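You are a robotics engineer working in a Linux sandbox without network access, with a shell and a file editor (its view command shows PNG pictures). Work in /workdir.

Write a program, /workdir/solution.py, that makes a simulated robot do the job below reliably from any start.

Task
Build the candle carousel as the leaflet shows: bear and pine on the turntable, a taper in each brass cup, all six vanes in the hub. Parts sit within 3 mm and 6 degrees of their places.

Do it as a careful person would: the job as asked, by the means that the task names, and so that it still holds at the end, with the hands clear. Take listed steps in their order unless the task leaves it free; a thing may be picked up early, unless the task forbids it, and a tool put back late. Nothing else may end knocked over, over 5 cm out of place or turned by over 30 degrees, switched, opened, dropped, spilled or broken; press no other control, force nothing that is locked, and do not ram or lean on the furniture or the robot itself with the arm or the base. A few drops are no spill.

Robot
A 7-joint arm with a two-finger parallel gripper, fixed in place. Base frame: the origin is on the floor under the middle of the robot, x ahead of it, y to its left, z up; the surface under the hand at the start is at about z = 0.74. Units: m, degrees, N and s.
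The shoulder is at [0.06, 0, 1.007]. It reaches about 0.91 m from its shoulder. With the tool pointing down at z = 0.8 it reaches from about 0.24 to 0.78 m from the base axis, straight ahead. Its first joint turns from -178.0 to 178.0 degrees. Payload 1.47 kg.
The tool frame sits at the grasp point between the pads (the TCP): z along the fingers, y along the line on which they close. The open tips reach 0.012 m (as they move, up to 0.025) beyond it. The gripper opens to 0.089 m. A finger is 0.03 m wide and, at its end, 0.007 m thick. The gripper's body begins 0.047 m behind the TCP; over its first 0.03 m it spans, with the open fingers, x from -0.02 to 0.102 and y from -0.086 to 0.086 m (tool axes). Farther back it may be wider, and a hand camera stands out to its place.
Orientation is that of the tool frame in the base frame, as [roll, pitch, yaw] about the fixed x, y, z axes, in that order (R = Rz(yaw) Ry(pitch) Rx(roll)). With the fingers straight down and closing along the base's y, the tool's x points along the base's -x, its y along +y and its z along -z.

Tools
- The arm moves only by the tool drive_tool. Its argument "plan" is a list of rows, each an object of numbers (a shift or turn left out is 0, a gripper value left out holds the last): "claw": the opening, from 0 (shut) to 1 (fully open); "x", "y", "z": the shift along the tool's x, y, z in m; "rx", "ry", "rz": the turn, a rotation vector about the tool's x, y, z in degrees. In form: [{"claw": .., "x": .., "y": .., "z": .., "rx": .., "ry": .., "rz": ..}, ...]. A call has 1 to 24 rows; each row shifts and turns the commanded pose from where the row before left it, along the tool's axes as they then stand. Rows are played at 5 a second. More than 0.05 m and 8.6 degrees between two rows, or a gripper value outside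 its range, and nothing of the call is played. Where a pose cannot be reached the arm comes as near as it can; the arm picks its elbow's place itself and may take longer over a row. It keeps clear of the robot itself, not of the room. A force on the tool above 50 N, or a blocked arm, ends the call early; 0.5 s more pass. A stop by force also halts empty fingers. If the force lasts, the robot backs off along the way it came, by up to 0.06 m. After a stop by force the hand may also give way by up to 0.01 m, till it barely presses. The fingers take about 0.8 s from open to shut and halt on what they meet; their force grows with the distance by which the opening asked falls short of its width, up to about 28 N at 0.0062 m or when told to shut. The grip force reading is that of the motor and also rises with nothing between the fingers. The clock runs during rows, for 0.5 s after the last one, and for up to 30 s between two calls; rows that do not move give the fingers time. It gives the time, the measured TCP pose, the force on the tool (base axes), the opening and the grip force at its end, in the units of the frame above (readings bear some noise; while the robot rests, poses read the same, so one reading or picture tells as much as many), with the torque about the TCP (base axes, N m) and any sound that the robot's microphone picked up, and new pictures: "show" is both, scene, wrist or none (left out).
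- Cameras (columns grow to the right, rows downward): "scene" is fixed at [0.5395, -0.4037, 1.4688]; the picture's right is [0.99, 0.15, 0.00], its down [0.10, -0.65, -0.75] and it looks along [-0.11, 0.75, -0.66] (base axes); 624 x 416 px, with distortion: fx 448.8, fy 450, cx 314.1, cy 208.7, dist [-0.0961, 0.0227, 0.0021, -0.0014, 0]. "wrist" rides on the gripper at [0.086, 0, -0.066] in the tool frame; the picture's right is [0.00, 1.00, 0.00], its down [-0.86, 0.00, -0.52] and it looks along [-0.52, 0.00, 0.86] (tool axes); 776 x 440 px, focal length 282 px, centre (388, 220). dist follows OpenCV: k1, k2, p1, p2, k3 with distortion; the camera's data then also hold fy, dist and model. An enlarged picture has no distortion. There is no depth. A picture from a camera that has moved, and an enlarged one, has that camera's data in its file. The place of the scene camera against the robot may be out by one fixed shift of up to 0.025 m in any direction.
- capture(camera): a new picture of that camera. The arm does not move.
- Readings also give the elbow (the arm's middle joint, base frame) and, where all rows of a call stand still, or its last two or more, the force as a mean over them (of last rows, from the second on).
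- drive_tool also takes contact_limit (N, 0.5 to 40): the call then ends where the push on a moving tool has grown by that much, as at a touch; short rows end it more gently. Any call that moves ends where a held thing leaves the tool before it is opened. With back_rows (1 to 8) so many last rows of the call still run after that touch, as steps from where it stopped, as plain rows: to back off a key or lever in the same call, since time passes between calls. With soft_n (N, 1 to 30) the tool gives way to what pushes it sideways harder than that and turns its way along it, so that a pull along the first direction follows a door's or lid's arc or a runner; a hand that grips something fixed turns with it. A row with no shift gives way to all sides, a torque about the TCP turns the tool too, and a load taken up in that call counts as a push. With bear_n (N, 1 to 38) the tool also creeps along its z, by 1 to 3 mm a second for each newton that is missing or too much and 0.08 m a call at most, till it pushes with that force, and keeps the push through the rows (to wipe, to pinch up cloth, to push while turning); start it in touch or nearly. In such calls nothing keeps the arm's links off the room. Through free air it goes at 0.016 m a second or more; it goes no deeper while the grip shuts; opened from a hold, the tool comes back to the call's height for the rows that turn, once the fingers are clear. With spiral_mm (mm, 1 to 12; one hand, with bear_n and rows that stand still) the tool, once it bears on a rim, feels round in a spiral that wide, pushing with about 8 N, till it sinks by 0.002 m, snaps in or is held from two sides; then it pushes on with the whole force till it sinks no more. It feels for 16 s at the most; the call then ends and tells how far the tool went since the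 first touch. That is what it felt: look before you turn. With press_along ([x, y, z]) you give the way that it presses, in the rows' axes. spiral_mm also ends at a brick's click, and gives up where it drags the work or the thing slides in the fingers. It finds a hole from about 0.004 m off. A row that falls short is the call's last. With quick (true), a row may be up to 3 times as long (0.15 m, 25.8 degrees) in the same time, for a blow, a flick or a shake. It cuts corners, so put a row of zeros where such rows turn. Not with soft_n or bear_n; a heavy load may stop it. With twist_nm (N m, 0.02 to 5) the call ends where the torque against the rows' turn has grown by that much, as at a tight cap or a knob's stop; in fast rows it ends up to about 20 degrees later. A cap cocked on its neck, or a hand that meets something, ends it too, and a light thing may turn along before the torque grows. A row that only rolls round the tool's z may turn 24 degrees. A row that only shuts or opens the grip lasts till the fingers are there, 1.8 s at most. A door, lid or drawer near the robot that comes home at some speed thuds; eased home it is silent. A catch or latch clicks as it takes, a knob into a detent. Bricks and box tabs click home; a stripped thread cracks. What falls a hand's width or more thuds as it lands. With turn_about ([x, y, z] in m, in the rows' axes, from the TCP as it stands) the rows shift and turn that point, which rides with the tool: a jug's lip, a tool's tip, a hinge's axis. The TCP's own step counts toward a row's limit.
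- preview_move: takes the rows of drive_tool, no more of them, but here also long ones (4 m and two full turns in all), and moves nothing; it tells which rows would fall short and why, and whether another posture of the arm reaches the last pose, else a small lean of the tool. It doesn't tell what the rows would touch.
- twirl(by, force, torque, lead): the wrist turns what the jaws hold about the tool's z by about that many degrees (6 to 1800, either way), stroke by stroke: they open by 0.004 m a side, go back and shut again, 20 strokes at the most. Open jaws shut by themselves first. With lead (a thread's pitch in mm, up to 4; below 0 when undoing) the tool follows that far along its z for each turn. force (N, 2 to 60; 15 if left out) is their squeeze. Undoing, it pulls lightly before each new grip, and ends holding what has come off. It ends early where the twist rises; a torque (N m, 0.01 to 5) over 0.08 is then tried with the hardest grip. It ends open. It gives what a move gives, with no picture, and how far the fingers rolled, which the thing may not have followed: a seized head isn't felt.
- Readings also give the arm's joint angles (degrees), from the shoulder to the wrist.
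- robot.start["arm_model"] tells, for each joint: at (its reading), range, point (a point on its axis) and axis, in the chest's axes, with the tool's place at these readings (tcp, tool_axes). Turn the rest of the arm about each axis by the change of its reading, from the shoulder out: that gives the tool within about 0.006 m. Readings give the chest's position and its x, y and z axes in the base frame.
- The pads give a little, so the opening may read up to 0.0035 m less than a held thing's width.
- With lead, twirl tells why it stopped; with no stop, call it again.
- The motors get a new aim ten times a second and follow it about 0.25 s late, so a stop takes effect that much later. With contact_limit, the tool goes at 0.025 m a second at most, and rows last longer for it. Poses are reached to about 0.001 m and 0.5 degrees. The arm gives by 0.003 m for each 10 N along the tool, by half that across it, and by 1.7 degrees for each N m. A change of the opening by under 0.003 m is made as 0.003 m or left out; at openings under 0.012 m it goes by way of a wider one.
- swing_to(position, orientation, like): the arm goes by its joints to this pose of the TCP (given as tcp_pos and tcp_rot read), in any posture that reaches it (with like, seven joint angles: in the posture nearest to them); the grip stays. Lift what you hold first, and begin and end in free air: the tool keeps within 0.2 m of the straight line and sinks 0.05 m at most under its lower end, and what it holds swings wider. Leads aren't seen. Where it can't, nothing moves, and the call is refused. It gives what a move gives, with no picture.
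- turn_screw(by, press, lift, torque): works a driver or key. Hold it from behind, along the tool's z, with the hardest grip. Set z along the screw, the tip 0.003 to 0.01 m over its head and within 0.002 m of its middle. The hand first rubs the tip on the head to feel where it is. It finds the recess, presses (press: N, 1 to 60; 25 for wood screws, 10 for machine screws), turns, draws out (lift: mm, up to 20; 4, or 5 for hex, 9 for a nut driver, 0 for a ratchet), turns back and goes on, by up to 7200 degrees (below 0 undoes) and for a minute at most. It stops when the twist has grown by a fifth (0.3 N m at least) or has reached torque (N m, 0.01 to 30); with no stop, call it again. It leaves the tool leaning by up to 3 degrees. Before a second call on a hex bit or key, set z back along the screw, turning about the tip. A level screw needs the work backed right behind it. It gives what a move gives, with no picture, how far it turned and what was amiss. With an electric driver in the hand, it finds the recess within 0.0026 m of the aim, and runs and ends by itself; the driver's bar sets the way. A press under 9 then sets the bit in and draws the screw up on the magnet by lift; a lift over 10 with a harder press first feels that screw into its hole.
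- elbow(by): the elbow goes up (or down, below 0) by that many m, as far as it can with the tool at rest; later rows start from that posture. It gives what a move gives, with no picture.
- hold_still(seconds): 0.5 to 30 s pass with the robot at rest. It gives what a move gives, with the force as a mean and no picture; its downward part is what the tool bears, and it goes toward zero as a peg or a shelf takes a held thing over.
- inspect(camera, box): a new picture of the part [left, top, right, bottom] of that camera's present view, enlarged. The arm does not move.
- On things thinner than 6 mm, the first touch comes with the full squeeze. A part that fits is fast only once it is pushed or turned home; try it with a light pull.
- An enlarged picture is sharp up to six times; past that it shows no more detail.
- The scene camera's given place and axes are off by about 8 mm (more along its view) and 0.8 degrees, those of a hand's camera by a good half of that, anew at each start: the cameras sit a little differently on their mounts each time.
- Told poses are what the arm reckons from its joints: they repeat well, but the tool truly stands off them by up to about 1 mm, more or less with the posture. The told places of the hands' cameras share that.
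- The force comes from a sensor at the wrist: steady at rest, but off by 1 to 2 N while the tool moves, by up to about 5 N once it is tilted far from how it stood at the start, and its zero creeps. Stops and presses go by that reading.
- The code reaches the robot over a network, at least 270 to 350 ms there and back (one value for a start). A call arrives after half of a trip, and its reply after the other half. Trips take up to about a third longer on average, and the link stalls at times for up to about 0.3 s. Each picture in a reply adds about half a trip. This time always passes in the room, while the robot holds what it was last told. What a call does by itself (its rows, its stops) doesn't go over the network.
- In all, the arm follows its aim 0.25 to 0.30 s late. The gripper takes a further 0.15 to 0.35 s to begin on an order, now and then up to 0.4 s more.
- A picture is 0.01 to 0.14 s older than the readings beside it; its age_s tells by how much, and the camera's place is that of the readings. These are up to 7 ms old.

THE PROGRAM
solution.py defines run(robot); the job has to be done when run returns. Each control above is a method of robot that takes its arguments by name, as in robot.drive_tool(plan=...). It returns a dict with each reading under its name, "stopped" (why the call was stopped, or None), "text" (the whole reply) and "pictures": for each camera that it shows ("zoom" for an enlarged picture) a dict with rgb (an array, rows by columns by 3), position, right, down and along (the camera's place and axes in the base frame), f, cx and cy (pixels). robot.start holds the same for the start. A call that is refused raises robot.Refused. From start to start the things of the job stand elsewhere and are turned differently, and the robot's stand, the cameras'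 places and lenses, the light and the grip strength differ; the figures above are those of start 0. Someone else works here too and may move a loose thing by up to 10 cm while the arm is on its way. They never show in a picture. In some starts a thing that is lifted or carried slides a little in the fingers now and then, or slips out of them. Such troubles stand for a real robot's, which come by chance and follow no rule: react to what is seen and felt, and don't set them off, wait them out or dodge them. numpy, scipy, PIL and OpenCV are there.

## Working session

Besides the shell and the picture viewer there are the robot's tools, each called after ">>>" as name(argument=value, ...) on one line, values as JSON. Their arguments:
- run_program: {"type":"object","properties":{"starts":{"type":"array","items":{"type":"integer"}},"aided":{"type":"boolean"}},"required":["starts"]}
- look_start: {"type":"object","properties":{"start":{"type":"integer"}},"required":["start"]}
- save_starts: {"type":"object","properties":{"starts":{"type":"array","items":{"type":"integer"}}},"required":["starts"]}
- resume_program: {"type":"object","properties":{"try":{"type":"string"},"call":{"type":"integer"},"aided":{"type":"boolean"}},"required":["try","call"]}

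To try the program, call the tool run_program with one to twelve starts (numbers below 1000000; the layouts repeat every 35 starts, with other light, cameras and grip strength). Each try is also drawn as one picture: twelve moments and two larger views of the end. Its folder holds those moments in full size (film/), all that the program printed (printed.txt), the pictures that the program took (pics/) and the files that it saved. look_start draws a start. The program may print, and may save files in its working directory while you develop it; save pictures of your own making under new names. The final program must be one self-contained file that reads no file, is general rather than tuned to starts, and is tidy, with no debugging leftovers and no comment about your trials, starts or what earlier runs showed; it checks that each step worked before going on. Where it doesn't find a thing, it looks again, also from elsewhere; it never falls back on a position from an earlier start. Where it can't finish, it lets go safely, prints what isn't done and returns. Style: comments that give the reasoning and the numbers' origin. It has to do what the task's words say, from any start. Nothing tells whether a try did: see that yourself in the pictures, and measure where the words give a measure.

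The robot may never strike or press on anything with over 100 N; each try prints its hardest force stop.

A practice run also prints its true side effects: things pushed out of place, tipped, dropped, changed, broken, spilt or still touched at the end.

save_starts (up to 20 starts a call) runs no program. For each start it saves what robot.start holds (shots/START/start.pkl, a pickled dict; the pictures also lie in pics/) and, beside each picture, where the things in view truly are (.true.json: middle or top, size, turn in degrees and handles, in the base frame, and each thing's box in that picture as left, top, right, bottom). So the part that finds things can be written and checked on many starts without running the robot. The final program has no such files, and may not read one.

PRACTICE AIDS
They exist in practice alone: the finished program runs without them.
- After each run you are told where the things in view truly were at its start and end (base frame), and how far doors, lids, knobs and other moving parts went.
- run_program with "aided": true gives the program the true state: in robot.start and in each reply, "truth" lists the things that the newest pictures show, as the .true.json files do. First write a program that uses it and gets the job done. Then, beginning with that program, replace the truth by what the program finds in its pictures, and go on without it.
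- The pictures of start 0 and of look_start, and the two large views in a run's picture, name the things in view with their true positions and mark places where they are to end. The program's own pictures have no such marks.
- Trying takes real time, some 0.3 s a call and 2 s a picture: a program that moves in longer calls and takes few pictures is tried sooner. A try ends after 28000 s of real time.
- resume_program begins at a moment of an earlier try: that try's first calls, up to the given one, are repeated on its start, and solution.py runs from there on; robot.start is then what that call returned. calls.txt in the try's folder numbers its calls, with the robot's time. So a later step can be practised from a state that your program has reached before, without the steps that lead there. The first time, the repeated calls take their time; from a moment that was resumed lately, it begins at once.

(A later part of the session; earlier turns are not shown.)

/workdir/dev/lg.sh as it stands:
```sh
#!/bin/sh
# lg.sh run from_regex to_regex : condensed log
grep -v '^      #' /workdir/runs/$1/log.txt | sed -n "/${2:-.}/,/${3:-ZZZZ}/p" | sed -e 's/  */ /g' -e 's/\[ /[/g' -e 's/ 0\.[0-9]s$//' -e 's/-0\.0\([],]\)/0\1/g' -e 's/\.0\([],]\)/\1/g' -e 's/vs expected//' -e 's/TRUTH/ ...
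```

```bash
cd /workdir; cat src/90_builder.py src/80_lookout.py
```

```text
# ---------------------------------------------------------------------------
# Building
# ---------------------------------------------------------------------------

# The force reading is off by 1 to 2 N on the move, so a touch counts from twice that.
TOUCH = 4
# Where to try (mm, along and across the camera's line of sight) if a part lands on its seat's
# rim: the tightest fit, a figure's, has 1.3 mm of play, and a picture tells least along its sight.
TRIES = ((0, 0), (0, 0), (1.3, 0), (-1.3, 0), (0, 1.3), (0, -1.3), (2.6, 0), (-2.6, 0))
# Thirteen parts, some taken twice, and room for mishaps; so many rounds in vain end the work.
ROUNDS, PATIENCE = 60, 12


class Builder:
    def __init__(self, robot):
        self.arm, self.scene = Arm(robot), Scene()
        self.planner = Planner(self.arm, self.scene)
        self.lookout = Lookout(robot, self.planner)

    def build(self):
        """Work through the leaflet; after any setback, look at everything anew."""
        known, idle = False, 0
        for _ in range(ROUNDS):
            idle += 1
            if idle > PATIENCE:
                return
            try:
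                if self.arm.load:
                    self.deliver(to_seat=False)
                if not known:
                    self.rise()
                    self.lookout.survey()
                    known = True
                if self.scene.undone():
                    idle *= not self.advance(self.scene.undone()[0])
                    continue
                self.lookout.audit()
                if not self.scene.undone():
                    return
            except Setback as setback:
                print(f"Setback: {setback}.")
                known = False

    def rise(self):
        """Lift the empty hand to the survey's height, in the upright posture that plans count on."""
        arm, chain = self.arm, self.arm.chain
        if not self.scene.things:
            arm.move(shift(z=max(0, 1.1 - arm.aim[2, 3])) @ arm.aim)
        azimuth = self.planner.bearing(arm.pose[:3, 3])[0]
        tool = (shift(*chain.shoulder[:2], 1.1) @ rot("z", azimuth) @ shift(0.45)
                @ pointing_down(np.clip(-np.degrees(arm.joints[6]), -120, 120)))
        if self.scene.things:
            self.planner.travel(tool)
        else:
            arm.swing(tool, chain.inverse(tool)[0][0])
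        # Nearly shut, the fingers hide the least of the picture.
        arm.grip(0.02)

    def advance(self, kind):
        """Move one part for this step. Tells whether it is now built in."""
        part = self.choose(kind)
        views = self.lookout.study(part)
        if not part.parent:
            plan = self.planner.plan(part, to_seat=part.kind is kind)
            if plan.grasp is None:
                raise Setback(f"there is no way to take the {part.kind.name}")
            tool = part.pose @ plan.grasp.tool
            with self.planner.attempt(tool):
                self.take(part, plan.grasp, views)
                self.deliver(to_seat=part.kind is kind)
            if plan.goal.home and not part.parent:
                self.planner.shunned.append(tool)
        return part.parent is not None

    def choose(self, kind):
        """The part of this kind that is easiest to take, or else another that is in its way."""
        parts = self.scene.loose(kind)
        if not parts:
            raise Setback(f"no loose {kind.name} is to be seen")
        free = [part for part in parts if not self.scene.lying_on(part)]
        plans, space = [self.planner.plan(part) for part in free], Space(self.scene, *free)
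        # What the hub's vanes will come to hang over goes first.
        costs = [plan.cost - 100 * bool(plan.grasp and space.roofs(part.pose @ plan.grasp.tool, plan.grasp))
                 for part, plan in zip(free, plans)]
        if min(costs, default=np.inf) < np.inf:
            return free[np.argmin(costs)]
        others = [other for step in STEPS for other in self.scene.loose(step) if other is not parts[0]]
        tree = cKDTree(parts[0].cloud)
        near = [other for other in others if tree.query(other.cloud)[0].min() < 0.04]
        return next(iter(self.scene.lying_on(parts[0]) + near + parts))

    def take(self, part, grasp, views):
        arm, name, planned = self.arm, part.kind.name, part.pose @ grasp.tool
        arm.grip(opened(grasp))
        self.planner.travel(hover_over(planned), planned)
        views.append(self.lookout.picture(part.corners))
        if not self.lookout.confirm(part, views) or gap(planned, part.pose @ grasp.tool)[0] > 6 * MM:
            raise Setback(f"the {name} is not where it was")
        tool = part.pose @ grasp.tool
        arm.move(tool @ shift(z=-STANDOFF))
        arm.move(tool, 5 * MM, contact_limit=1.5 * TOUCH)
        miss = (inv(arm.pose) @ tool)[:3, 3]
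        if np.linalg.norm(miss) > 2.5 * MM:
            self.draw_back(tool)
            raise Setback(f"something was in the way to the {name}")
        arm.grip(0)
        if not 0.55 * grasp.width < arm.opening < grasp.width + 2.5 * MM:
            arm.grip(max(opened(grasp), arm.opening + GAP))
            self.draw_back(tool)
            raise Setback(f"the fingers did not shut on the {name}")
        by_shank = part.kind is VANE and abs(grasp.tool[0, 1]) < 0.5
        hold = shift(miss[0], 0, miss[2]) @ inv(squared(grasp.tool, arm.opening) if by_shank else grasp.tool)
        gripped, lift = arm.aim, lift_height(part)
        self.scene.things.remove(part)
        part.parent, part.local, part.firm = arm, hold, False
        arm.load, self.lookout.expected_hold = part, hold
        if arm.move(shift(z=lift) @ gripped, 5 * MM, contact_limit=2.5 * TOUCH):
            arm.move(gripped, 3 * MM, contact_limit=TOUCH)
            self.let_go()
            raise Setback(f"the {name} is caught on something")
        self.lookout.check_hold(self.lookout.picture(part.corners))
        # A vane only stays put in the fingers within about 11 degrees of flat on its shank.
        part.firm = abs(part.local[1, 1]) > 0.98 if part.kind is VANE else grasp.firm

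    def draw_back(self, tool):
        self.arm.follow([*between(self.arm.aim, tool @ shift(z=-STANDOFF), 8 * MM), hover_over(tool)])

    def let_go(self):
        part, self.arm.load = self.arm.load, None
        part.attach(None)
        self.scene.things.append(part)
        self.arm.grip(self.arm.opening + 2 * GAP)
        self.draw_back(self.arm.aim)

    def deliver(self, to_seat):
        """Bring the held part to a seat, planning anew whenever that has moved; else put it down."""
        part = self.arm.load
        for count in range(6):
            goal = self.planner.plan(part, to_seat and count < 5).goal
            if goal is None:
                raise Setback(f"there is no place for the {part.kind.name}")
            tool = goal.pose @ inv(part.local)
            with self.planner.attempt(tool):
                if goal.home is None:
                    return self.put_down(tool, goal.rise)
                if self.approach(goal):
                    return self.insert(goal)
            if nearly(tool, self.over(goal, 0)):
                self.planner.shunned.append(tool)

    def put_down(self, tool, rise):
        part = self.arm.load
        self.planner.travel(shift(z=rise) @ tool, tool)
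        self.arm.move(shift(z=-MM) @ tool, 2.5 * MM, contact_limit=TOUCH)
        self.let_go()
        # It now falls onto the side that is nearest to how it was held, keeping its heading.
        rest = max(part.kind.rests, key=lambda T: T[2, :3] @ part.pose[2, :3])
        rest = rot("z", heading(part.pose @ inv(rest))) @ rest
        part.put(shift(*(part.centre - apply(rest, part.kind.shape.centre))[:2], TABLE) @ rest)

    def place_of(self, goal):
        """The goal's pose as its parent now stands."""
        return goal.home[0].pose @ goal.home[1] @ goal.spin

    def over(self, goal, rise):
        """The tool pose that holds the part so high over its seat."""
        place = self.place_of(goal)
        along_seat = min(rise, self.arm.load.kind.entry)
        return (raised(rise, goal.outward) @ shift(z=-along_seat) @ place @ shift(z=along_seat)
                @ inv(self.arm.load.local))

    def aim_at(self, goal, views):
        """Look at the part and its seat together. Tells whether both are still as planned."""
        part, parent = self.arm.load, goal.home[0]
        around = np.linalg.norm(parent.cloud - goal.pose[:3, 3], axis=1) < part.kind.shape.radius + 0.045
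        views.append(self.lookout.picture(np.r_[part.corners, parent.cloud[around]]))
        before = self.over(goal, 0)
        self.lookout.check_hold(views[-1])
        return self.lookout.confirm(parent, views) and nearly(before, self.over(goal, 0))

    def approach(self, goal):
        """Come down over the seat in stages, with a look at each: someone may move the carousel.
        Tells whether the part now hangs just over its seat."""
        arm, low, planned = self.arm, self.arm.load.kind.entry + 0.01, self.over(goal, 0)
        rises = np.linspace(goal.rise, low, 2 + int((goal.rise - low) / 0.07))
        rises = rises[self.planner.reach([self.over(goal, rise) for rise in rises], planned)[1] > 1]
        if not len(rises):
            return False
        high, views = self.over(goal, rises[0]), []
        self.planner.travel(high, planned)
        self.lookout.find_carousel(goal.home[0])
        if not nearly(planned, self.over(goal, 0)):
            return False
        if not nearly(high, arm.pose):
            self.planner.travel(high, planned)
        for rise in rises:
            blocked = rise < rises[0] and arm.move(self.over(goal, rise), 5 * MM, contact_limit=TOUCH)
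            if blocked or not self.aim_at(goal, views):
                arm.move(high, 0.02)
                self.lookout.find_carousel(goal.home[0])
                return False
        return True

    def insert(self, goal):
        """Lower the part into its seat by touch, let go, and see that it sits there."""
        arm, part, (parent, seat) = self.arm, self.arm.load, goal.home
        entry, sight = part.kind.entry, rot("z", heading(arm.pose))
        for along, across in TRIES:
            aside = shift(*apply(sight, (along * MM, across * MM, 0)))
            arm.settle(aside @ self.over(goal, entry + 3 * MM))
            # Rows of 1.5 mm go at 7.5 mm/s; a stop comes 0.25 s late, which adds about 6 N.
            down = (self.over(goal, -2 * MM) - self.over(goal, entry + 3 * MM))[:3, 3]
            arm.move(shift(*down) @ arm.aim, 1.5 * MM, contact_limit=TOUCH)
            # On the rim, the part would stand 5.7 mm high at the least.
            if (inv(self.place_of(goal)) @ part.pose)[2, 3] < 2.8 * MM:
                break
            arm.move(self.over(goal, entry + 0.01), 4 * MM)
            if not self.aim_at(goal, []):
                arm.move(shift(z=0.02) @ arm.aim, 0.01)
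                raise Setback(f"the seat of the {part.kind.name} has moved")
        else:
            raise Setback(f"the {part.kind.name} does not go into its seat")
        place = self.place_of(goal)
        self.let_go()
        part.put(place)
        part.attach(parent, seat)
        views = [self.lookout.picture(np.r_[part.corners, apply(place, level(circle(0.045, 8), 0))])]
        self.scene.refit(parent, views)
        if self.scene.refit(part, views).support < 0.55 or not part.sits_in(parent, seat):
            self.lookout.study(part)

    def finish(self):
        """Leave the hand empty and clear of everything, and tell what is not done."""
        for step in (self.lower_load, self.rise):
            try:
                step()
            except Setback as setback:
                print(f"Setback: {setback}.")
        undone = [kind.name for kind in self.scene.undone()]
        print(f"Not built in: {', '.join(undone)}." if undone else "The carousel is built.")

    def lower_load(self):
        """Put a part that is still held on the table, or at least lower it onto what is below."""
        try:
            if self.arm.load:
                self.deliver(to_seat=False)
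        finally:
            if self.arm.load:
                drop = self.arm.load.corners[:, 2].min() - TABLE
                self.arm.move(shift(z=-drop) @ self.arm.aim, 3 * MM, contact_limit=TOUCH)
                self.let_go()


def nearly(A, B):
    """Whether a tool pose is so near to another that the room planned for it still holds."""
    return bool(np.all(np.less(gap(A, B), (8 * MM, 8))))


def run(robot):
    builder = Builder(robot)
    builder.build()
    builder.finish()


# ---------------------------------------------------------------------------
# Looking about with the hand camera
# ---------------------------------------------------------------------------

# The survey goes out and back, high enough to pass over the leaflet. For each sweep: the
# camera's distance from the shoulder, the tilt of the fingers, and the azimuths.
SURVEY_HEIGHT = 1.19
SWEEPS = ((0.57, 15, (100, 60, 25, -10, -50)), (0.72, 35, (-35, 0, 30, 60, 95)))
# Spreads of a held part's pose about the fingertips: level, across the pads and down. The pads centre
# it, its weight may draw it down or turn it a little, and only a knock shifts it far.
IN_HAND, KNOCKED = (1, 0.3, 2, 3, 4, 1), (6, 1, 6, 5, 15, 5)


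class Lookout:
    def __init__(self, robot, planner):
        self.robot, self.planner, self.arm, self.scene = robot, planner, planner.arm, planner.scene
        self.lens, self.surveys, self.gauge_views = Lens(), 0, []
        self.first = View(robot.start["pictures"]["wrist"], self.arm.opening, self.lens)
        self.expected_hold = None

    def picture(self, points=None):
        """A picture of the whole view, or enlarged about the points (sharp up to six times)."""
        size = self.first.size
        low, high = 0 * size, size
        if points is not None:
            pixels = self.first.project(apply(self.first.tool @ inv(self.arm.pose), points))[0]
            low, high = np.clip([pixels.min(0), pixels.max(0)], 0, size)
        half = size / 2 * np.clip(1.2 * ((high - low) / size).max(), 1 / 6, 1)
        middle = np.clip((low + high) / 2, half, size - half)
        box = np.r_[middle - half, middle + half].round().astype(int).tolist()
        reply = self.robot.inspect(camera="wrist", box=box)
        view = View(reply["pictures"]["zoom"], self.arm.opening, self.lens)
        self.arm.correct(view.tool)
        if self.arm.load:
            view.own.append(self.arm.load.body)
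        return view

    def close_ups(self, things, count, distance, earlier=(), watch=False, turned=False):
        """Add pictures of the things from new sides; with watch, a whole view goes with each."""
        views, points = list(earlier), np.vstack([thing.cloud for thing in things])
        for _ in range(count):
            self.planner.travel(self.planner.view_point(points, things, distance, views, turned))
            if watch:
                views.append(self.picture())
                self.watch(views[-1])
            views.append(self.picture(points))
        return views

    def watch(self, view):
        """Make sure that nothing in a whole view has been moved. An alarm that a survey has since
        shown to be false is not raised again."""
        for thing in self.scene.things:
            if (thing.parent is None and not self.scene.in_doubt(thing.kind, thing.pose)
                    and self.scene.left_its_place(thing, view)
                    and (thing.kind is LEAFLET or self.scene.refit(thing, [view]).support < FOUND)):
                self.scene.doubted.append((thing.kind, thing.pose))
                raise Setback(f"a {thing.kind.name} is no longer where it was")

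    def overview(self):
        """Pictures of the whole table, each time from other places, and the carousel in them."""
        views, space = [], Space(self.scene).swept
        for reach, tilt, azimuths in SWEEPS:
            for azimuth in np.add(azimuths, (0, -12, 8)[self.surveys % 3]):
                tool = pointing_down(0, tilt)
                tool = (shift(*self.planner.chain.shoulder[:2], SURVEY_HEIGHT) @ rot("z", azimuth)
                        @ shift(*((reach, 0, 0) - (tool @ MOUNT)[:3, 3])) @ tool)
                joints, room = self.planner.chain.inverse(tool)
                if room[0] > 1 and self.planner.room_at(space, joints)[0] > 0.035:
                    self.planner.travel(tool)
                    views.append(self.picture())
        self.surveys += 1
        if not views:
            raise Setback("there is no place to look from")
        if not self.gauge_views:
            self.lens.learn_hue(views)
            self.scene.outline = whole_table(views).table_outline()
        if not self.scene.find_base(whole_table(views)):
            raise Setback("the base is not to be seen")
        if self.gauge_views:
            self.audit()
        else:
            self.calibrate(views)
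        return views

    def calibrate(self, distant):
        """Find the camera's true seat from the base, which is large and of known size."""
        base = self.scene.one(BASE)
        if not self.scene.all(LEAFLET):
            self.scene.search(LEAFLET, whole_table(distant), USUAL)
        # What else stands on the table is not known yet, so the hand keeps above the turntable's top.
        around = np.mgrid[-0.3:0.3:0.02, -0.3:0.3:0.02].reshape(2, -1).T
        self.scene.strangers = level(base.centre[:2] + around, TABLE + 0.13)
        near = self.close_ups([base], 4, 0.28, turned=True)
        for _ in range(2):
            base.put(calibrate(self.lens, BASE.shape, base.pose, near + distant))
            found = best_fit(BASE, base.pose, near, [])
            base.put(found.pose)
        if found.support < 0.5:
            self.lens.correction = np.eye(4)
            self.scene.things.remove(base)
            raise Setback("the pictures of the base do not agree")
        self.gauge_views = near

    def calibrate_near(self):
        """From afar, a shift of the camera looks like a turn; close looks tell them apart."""
        base = self.scene.one(BASE)
        near = self.close_ups([base], 3, 0.13, turned=True)
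        poses = [base.pose, fit(BASE.shape, base.pose, near, others=self.scene.bodies(base)).pose]
        # The earlier pictures only count if the base has not been moved since.
        views = near + self.gauge_views * bool(gap(*poses)[0] < 1.5 * MM)
        base.put(calibrate(self.lens, BASE.shape, poses[1], views, self.scene.bodies(base), NEARBY))

    def survey(self):
        """Find everything anew; what does not show from above is searched for from close by."""
        scene, first, top = self.scene, not self.gauge_views, whole_table(self.overview())
        scene.take_stock(top)
        scene.find_strangers(top)
        if first:
            self.calibrate_near()
        for points, things in scene.hiding_places():
            if not scene.missing():
                break
            views = []
            for _ in range(3):
                self.planner.travel(self.planner.view_point(points, things, 0.28, views))
                views.append(self.picture(np.vstack([points + step for step in level(circle(0.05, 4), 0)])))
            scene.search_all(TopView(views, points.mean(0), 0.2), (USUAL, ON_WOOD, FALLEN))
            scene.find_strangers(top)

    def study(self, thing):
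        """Measure a thing and its neighbours from close by; gives the pictures."""
        scene, views = self.scene, self.close_ups([thing], 2, 0.19, watch=not thing.parent)
        if thing.parent:
            scene.refit(thing.parent, views)
        found = scene.refit(thing, views)
        if found.support < SURE:
            views = self.close_ups([thing], 1, 0.19, views)
            found = scene.refit(thing, views)
        if thing.parent:
            if scene.in_its_seat(thing, found, views, 0.45):
                return views
            scene.loosen(thing)
        if found.support < SURE:
            found = scene.reconsider(thing, found, TopView(views, thing.centre, 0.13))
        if found.support < FOUND:
            scene.doubted.append((thing.kind, thing.pose))
            raise Setback(f"the {thing.kind.name} is not where it was")
        if thing.kind is VANE:
            thing.put(right_way_up(found, views, scene.bodies(thing)).pose)
        for other in scene.things:
            if (other is not thing and not other.parent and other.kind is not LEAFLET
                    and np.linalg.norm(other.centre - thing.centre) < other.kind.shape.radius + 0.08):
                scene.refit(other, views)
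        scene.adopt()
        return views

    def confirm(self, thing, views):
        """Refit the thing. The newest picture must bear it out; earlier ones only add depth."""
        self.scene.refit(thing, views)
        newest = fit(thing.kind.shape, thing.pose, views[-1:], UNMOVED, NEARBY[2:], self.scene.bodies(thing))
        if thing.kind in PLAY and thing.parent and newest.seen < GLIMPSE:
            # The hand hides it; it stands as it did if the base and all that rides on it do.
            return (self.confirm(self.scene.one(BASE), views)
                    and all(self.scene.looks_right(rider, views) > 0.4 for rider in self.scene.children(thing)))
        if newest.support < FOUND and len(views) > 1:
            del views[:-1]
            newest = self.scene.refit(thing, views)
        return newest.support > FOUND

    def check_hold(self, view):
        """Measure how the part sits in the fingers."""
        part, tool, others = self.arm.load, self.arm.pose, self.scene.bodies()
        shape, expected = part.kind.shape, tool @ self.expected_hold
        tips = tool @ shift(z=fingertip(self.arm.opening) - 5 * MM)
        plumb = tips @ rot("y", np.degrees(np.arctan2(-tool[2, 0], -tool[2, 2])))
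        del view.own[1:]
        # A vane's shank may have stayed on its corners, or have come flat since.
        fits = [fit(shape, expected @ rolled(roll), [view], IN_HAND, FROM_AFAR[1:], others, plumb)
                for roll in (fan(0, 8) if part.kind is VANE else [0])]
        found = max(fits, key=lambda other: merit(other) + 0.04 * (other is fits[0]))
        if found.seen < 0.08:
            found = Fit(expected, 1.0, 0.0)  # too little shows to know better
        if found.support < FOUND:
            knocked = max((fit(shape, tips @ rot("y", pivoted) @ inv(tips) @ expected, [view], KNOCKED,
                               FROM_AFAR, others, plumb) for pivoted in fan(0, 12, 24)), key=merit)
            # With more freedom a fit always gains a little, so it has to gain clearly.
            if knocked.support > found.support + 0.2:
                found, self.expected_hold = knocked, inv(tool) @ knocked.pose
        if found.support < FOUND / 2:
            self.arm.wait()
            raise Setback(f"the {part.kind.name} does not sit in the fingers as it should")
        part.put(found.pose)
        view.own.append(part.body)

    def find_carousel(self, carrier):
        """Find the carousel again from above it, with a part in the hand. If the hand hides the carrier
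        of that part's seat, it is measured from the side."""
        base, view = self.scene.one(BASE), self.picture()
        self.check_hold(view)
        if self.scene.refit(base, [view]).support < 0.5:
            self.scene.find_base(TopView([view], base.centre, 0.25))
            if self.scene.refit(base, [view]).support < 0.5:
                self.overview()
                return
        seen = {thing: self.scene.refit(thing, [view]).seen
                for thing in self.scene.family(base) if thing.kind in PLAY}
        if seen.get(carrier, 1) < GLIMPSE:
            views = self.close_ups([carrier], 2, 0.2)
            for thing in (base, *seen):
                self.scene.refit(thing, views)

    def audit(self):
        """Look at the carousel from three sides; a part that is not in its seat is loose again."""
        base, *parts = self.scene.family(self.scene.one(BASE))
        views = self.close_ups([base, *parts], 3, 0.33)
        if self.scene.refit(base, views).support < FOUND:
            raise Setback("the base is not where it was")
        for part in parts:
            if part.parent and not self.scene.in_its_seat(part, self.scene.refit(part, views), views, 0.7):
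                self.study(part)


def whole_table(views):
    """A top view of all that the arm can reach in front of it and to its sides."""
    return TopView(views, (0.4, 0.1), 0.95)
```

```bash
cd /workdir; W=190 dev/lg.sh 020_start152 | awk '/slipped out/{f=NR} {a[NR]=$0} END{for(i=f-45;i<f+45;i++) print a[i]}'
```

```text
 refit vane holder s0.87 seen1.0/4 moved [-1.5 -1.8 -0. ] 0.1deg T d[1.1 -0.3 0.1] yaw 0 tilt 0/0
 plan vane cost 10.6 3.7s grasp [17,-8.6,25.4] [155.8,7.3,176.7] w12.0 TABLE [108.7,500.6,752.5] [-32,8.7,-2.5]
 take
 refit vane s0.82 seen4.4/5 moved [-0. -0.1 0.1] 0.2deg T d[1. -0.7 0.4] yaw 0 tilt 33/33
 hold vane s0.78 seen0.53  [1,-0.1,-1] [-0.3,-3.6,-0.1] T d[0.8 0.1 -0. ] yaw -0 tilt 9/9
 plan vane cost 9.3 1.7s grasp [18.5,0.1,26] [-179.7,4.4,179.9] w7.9 TABLE [108.6,499.9,753.1] [-23,7.7,-1.2]
 put_down
 NOT built 15s cpu
STEP vane t 1247.3 call 616
 plan vane cost 15.5 4.7s grasp [24,-24.1,1.8] [80,0,180] w13.2 TABLE [603,71.2,759.2] [-59.1,6.2,-96.1]
 plan vane cost 1.9 1.6s grasp [20,0,30.3] [-180,0,-180] w7.8 seat [505.2,340.9,920.7] [-0.1,-0.3,7.1]
 study vane [110.5,501.9,752.5] [-32,8.7,-2.8]
 refit vane s0.84 seen3.4/4 moved [0.9 -0.6 -0.1] 0.1deg T d[0.6 -0.5 0.1] yaw 0 tilt 33/33
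 plan vane cost 2.0 1.8s grasp [20,0,30.3] [-180,0,-180] w7.8 seat [505.2,340.9,920.7] [-0.1,-0.3,7.1]
 take
 refit vane s0.83 seen4.1/5 moved [0.1 -0. -0.1] 0.2deg T d[0.8 -0.5 0. ] yaw 0 tilt 33/33
 hold vane s0.78 seen0.51  [0.3,0,0.4] [0.3,-0.1,0] T d[0.9 -0.5 -0.3] yaw 0 tilt 33/34
 plan vane cost 0.0 0.1s grasp [20.1,0,31] [179.7,-0.1,180] w7.9 seat [505.2,340.9,920.7] [-0.1,-0.3,7.1]
 approach
 find_carousel
 hold vane s0.74 seen0.51  [0.4,0.1,0.6] [0.3,-0.2,-0.1] T d[1.1 0.4 -0.6] yaw 0 tilt 0/0
 refit base s0.74 seen0.5/1 moved [-0.1 0.1 -0. ] 0.1deg T d[0.4 -0.5 0.1] yaw 0 tilt 0/0
 refit turntable s0.81 seen0.3/1 moved [-0.4 0. -0. ] 1.6deg misfit 0.3mm 0.0deg T d[0.1 -0.2 0.2] yaw 1 tilt 0/0
 refit hub s0.68 seen0.7/1 moved [-0.1 -0.2 0.1] 0.5deg misfit 0.8mm 0.3deg T d[0.1 -0.5 -0.3] yaw -0 tilt 0/0
 hold vane s0.70 seen0.51  [0.4,0.2,0.4] [0.5,-0.2,-0.1] T d[1.2 -0.5 -0.3] yaw 0 tilt 0/0
 refit hub s0.67 seen0.7/1 moved [-0.1 -0.1 -0. ] 0.1deg misfit 0.8mm 0.3deg T d[0. -0.6 -0.3] yaw -0 tilt 0/0
 hold vane s0.73 seen0.51  [0.3,0.1,0.4] [0.3,-0.1,-0.1] T d[1.2 -0.2 0.1] yaw 1 tilt 0/0
 refit hub s0.67 seen1.4/2 moved [0.1 0.1 -0. ] 0.2deg misfit 0.8mm 0.2deg T d[0.1 -0.5 -0.3] yaw -0 tilt 0/0
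 insert
 settled [-0.3 -0.1 -0.1] 0.1deg
 lowered: touched False short [0.1 0.2 1.6]
 refit hub s0.71 seen0.7/1 moved [-0.1 -0.5 0. ] 0.1deg misfit 0.6mm 0.2deg T d[1. -0.9 -0.3] yaw -1 tilt 0/0
 refit vane s0.83 seen0.7/1 moved [0.4 0.1 -0.1] 3.2deg misfit 0.4mm 3.2deg T d[0.5 -0.3 -0.4] yaw -0 tilt 3/4
 built 10s cpu
STEP vane t 1304.3 call 647
 plan vane cost 15.0 4.4s grasp [24,-24.1,1.8] [80,0,180] w13.2 TABLE [108.7,502.9,759.2] [-59.1,6.2,-6.1]
 study vane [427.4,46.9,744.8] [-99.8,-13,89.2]
 refit vane s0.86 seen3.6/4 moved [-0.1 0.3 -0.2] 1.9deg T d[-0.2 -0.2 0.6] yaw -0 tilt 101/101
 refit vane holder s0.77 seen2.9/4 moved [-0. 0.3 0. ] 0.2deg T d[0.3 -0.2 0.1] yaw 0 tilt 0/0
 plan vane cost 15.8 4.1s grasp [24,-24.1,1.8] [80,0,180] w13.2 TABLE [108.7,502.9,759.2] [-59.1,6.2,-6.1]
 take
 refit vane s0.86 seen4.4/5 moved [0. -0.1 -0.2] 0.1deg T d[-0.1 -0.3 0.4] yaw -0 tilt 101/101
 hold vane s0.66 seen0.80  [-0.1,-0.4,0.3] [-0.8,0.5,0.3] T d[0.5 -0. 0.5] yaw 0 tilt 100/100
 plan vane cost 10.9 1.5s grasp [24.4,-24.1,2.1] [80.8,0.2,179.5] w12.4 TABLE [108.7,502.9,759.5] [-59.2,6.3,-6.1]
 put_down
PRINT Setback: the vane slipped out of the fingers. t 1351.9 call 668
SURVEY t 1355.4
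 AUDIT
 refit base s0.67 seen2.0/3 moved [0.8 -0. 0. ] 0.1deg T d[0.6 -0.4 0.3] yaw -0 tilt 0/0
 refit turntable s0.74 seen1.4/3 moved [-0.2 0. 0.1] 0.7deg misfit 0.4mm 0.1deg T d[0.7 -0. 0.5] yaw -0 tilt 0/0
 refit bear s0.54 seen1.6/3 moved [-0.7 -0.1 -0.4] 1.1deg misfit 0.5mm 1.7deg T d[0.7 -0.3 0.1] yaw -1 tilt 0/0
 refit pine s0.44 seen1.0/3 moved [0.2 -0.4 -0.2] 0.5deg misfit 0.7mm 0.3deg T d[0.4 -0.1 -0.4] yaw -1 tilt 0/0
 refit hub s0.61 seen1.9/3 moved [0.1 0.1 -0. ] 0.5deg misfit 0.6mm 0.6deg T d[1.2 -0.6 -0.1] yaw -0 tilt 1/0
 refit vane s0.85 seen2.5/3 moved [0.4 0.6 0.6] 3.6deg misfit 0.7mm 3.5deg T d[1.2 -0.2 0.1] yaw -0 tilt 4/4
 refit vane s0.84 seen2.3/3 moved [-0.1 0.3 0.2] 1.3deg misfit 0.6mm 4.1deg T d[1. -0.1 -0.1] yaw -0 tilt 4/4
 refit vane s0.83 seen2.4/3 moved [0.1 0. 1. ] 0.3deg misfit 0.7mm 3.5deg T d[0.7 -0.1 -0.2] yaw -0 tilt 4/4
 refit vane s0.83 seen2.4/3 moved [0.6 0.3 0.6] 0.7deg misfit 0.7mm 3.8deg T d[0.5 0.3 0.2] yaw -0 tilt 4/4
 refit vane s0.90 seen2.2/3 moved [-0.1 -0.1 0.5] 0.9deg misfit 0.5mm 4.0deg T d[0.6 -0.2 -0. ] yaw -0 tilt 4/4
 refit taper s0.81 seen1.8/3 moved [0.1 0.1 0.1] 0.7deg misfit 0.6mm 0.2deg T d[0.5 0.2 0.2] yaw -0 tilt 0/0
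 refit taper s0.80 seen1.7/3 moved [-0.1 0.2 0.1] 0.5deg misfit 0.3mm 0.1deg T d[0.8 -0.2 0.5] yaw -0 tilt 0/0
 refit taper s0.79 seen2.0/3 moved [0.2 0. 0.3] 0.3deg misfit 0.7mm 0.4deg T d[0.2 -0.5 0.9] yaw -0 tilt 0/0
 refit vane holder s0.80 seen3.4/9 moved [0.1 -0.4 0.3] 0.0deg T d[203.4 -286.6 0.5] yaw -180 tilt 0/0
 refit vane holder s0.68 seen2.6/9 moved [0. -0.1 0.2] 0.2deg T d[1.1 -0.4 0.2] yaw 0 tilt 0/0
 refit candle block s0.75 seen4.9/9 moved [-0.5 0.2 0.2] 0.3deg
 search leaflet effort0 +1 2s ['[674.6,553.6,740] [0,0,-54]']
 search vane effort0 +0 4s []
 search vane effort2 +0 7s []
 search vane effort0 +0 3s []
 search vane effort1 +0 5s []
 search vane effort2 +0 6s []
 search vane effort0 +0 3s []
 search vane effort1 +0 5s []
 search vane effort2 +0 5s []
 search vane effort0 +0 1s []
 search vane effort1 +0 5s []
 search vane effort2 +0 3s []
 search vane effort0 +0 0s []
 search vane effort1 +0 4s []
 search vane effort2 +1 5s ['[553.2,96.7,766.1] [100.4,-14.3,33.2]']
 surveyed 68s missing [] strangers 15
STEP vane t 1510.5 call 735
 plan vane cost 18.7 6.3s grasp [26.7,16.3,22.9] [-134.9,-11.4,168.7] w13.9 TABLE [134.1,455.4,759.3] [-6.5,-0.3,59.4]
 study vane [553.2,96.7,766.1] [100.4,-14.3,33.2]
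 refit vane s0.13 seen0.8/1 moved [-6.3 4.9 0.7] 7.6deg T d[60.6 -155.3 -137. ] yaw 87 tilt 104/4
PRINT Setback: a vane is no longer where it was. t 1531.6 call 739
SURVEY t 1537.3
 AUDIT
 refit base s0.69 seen2.0/3 moved [0.3 0.1 0. ] 0.3deg T d[0.5 -0.5 0.4] yaw -0 tilt 0/0
 refit turntable s0.78 seen1.4/3 moved [0.1 0.1 0.1] 0.1deg misfit 0.5mm 0.1deg T d[0.6 0.1 0.6] yaw -0 tilt 0/0
 refit bear s0.54 seen1.6/3 moved [0. -0.2 -0. ] 0.7deg misfit 0.6mm 2.4deg T d[0.6 -0.5 0.1] yaw -0 tilt 1/0
```

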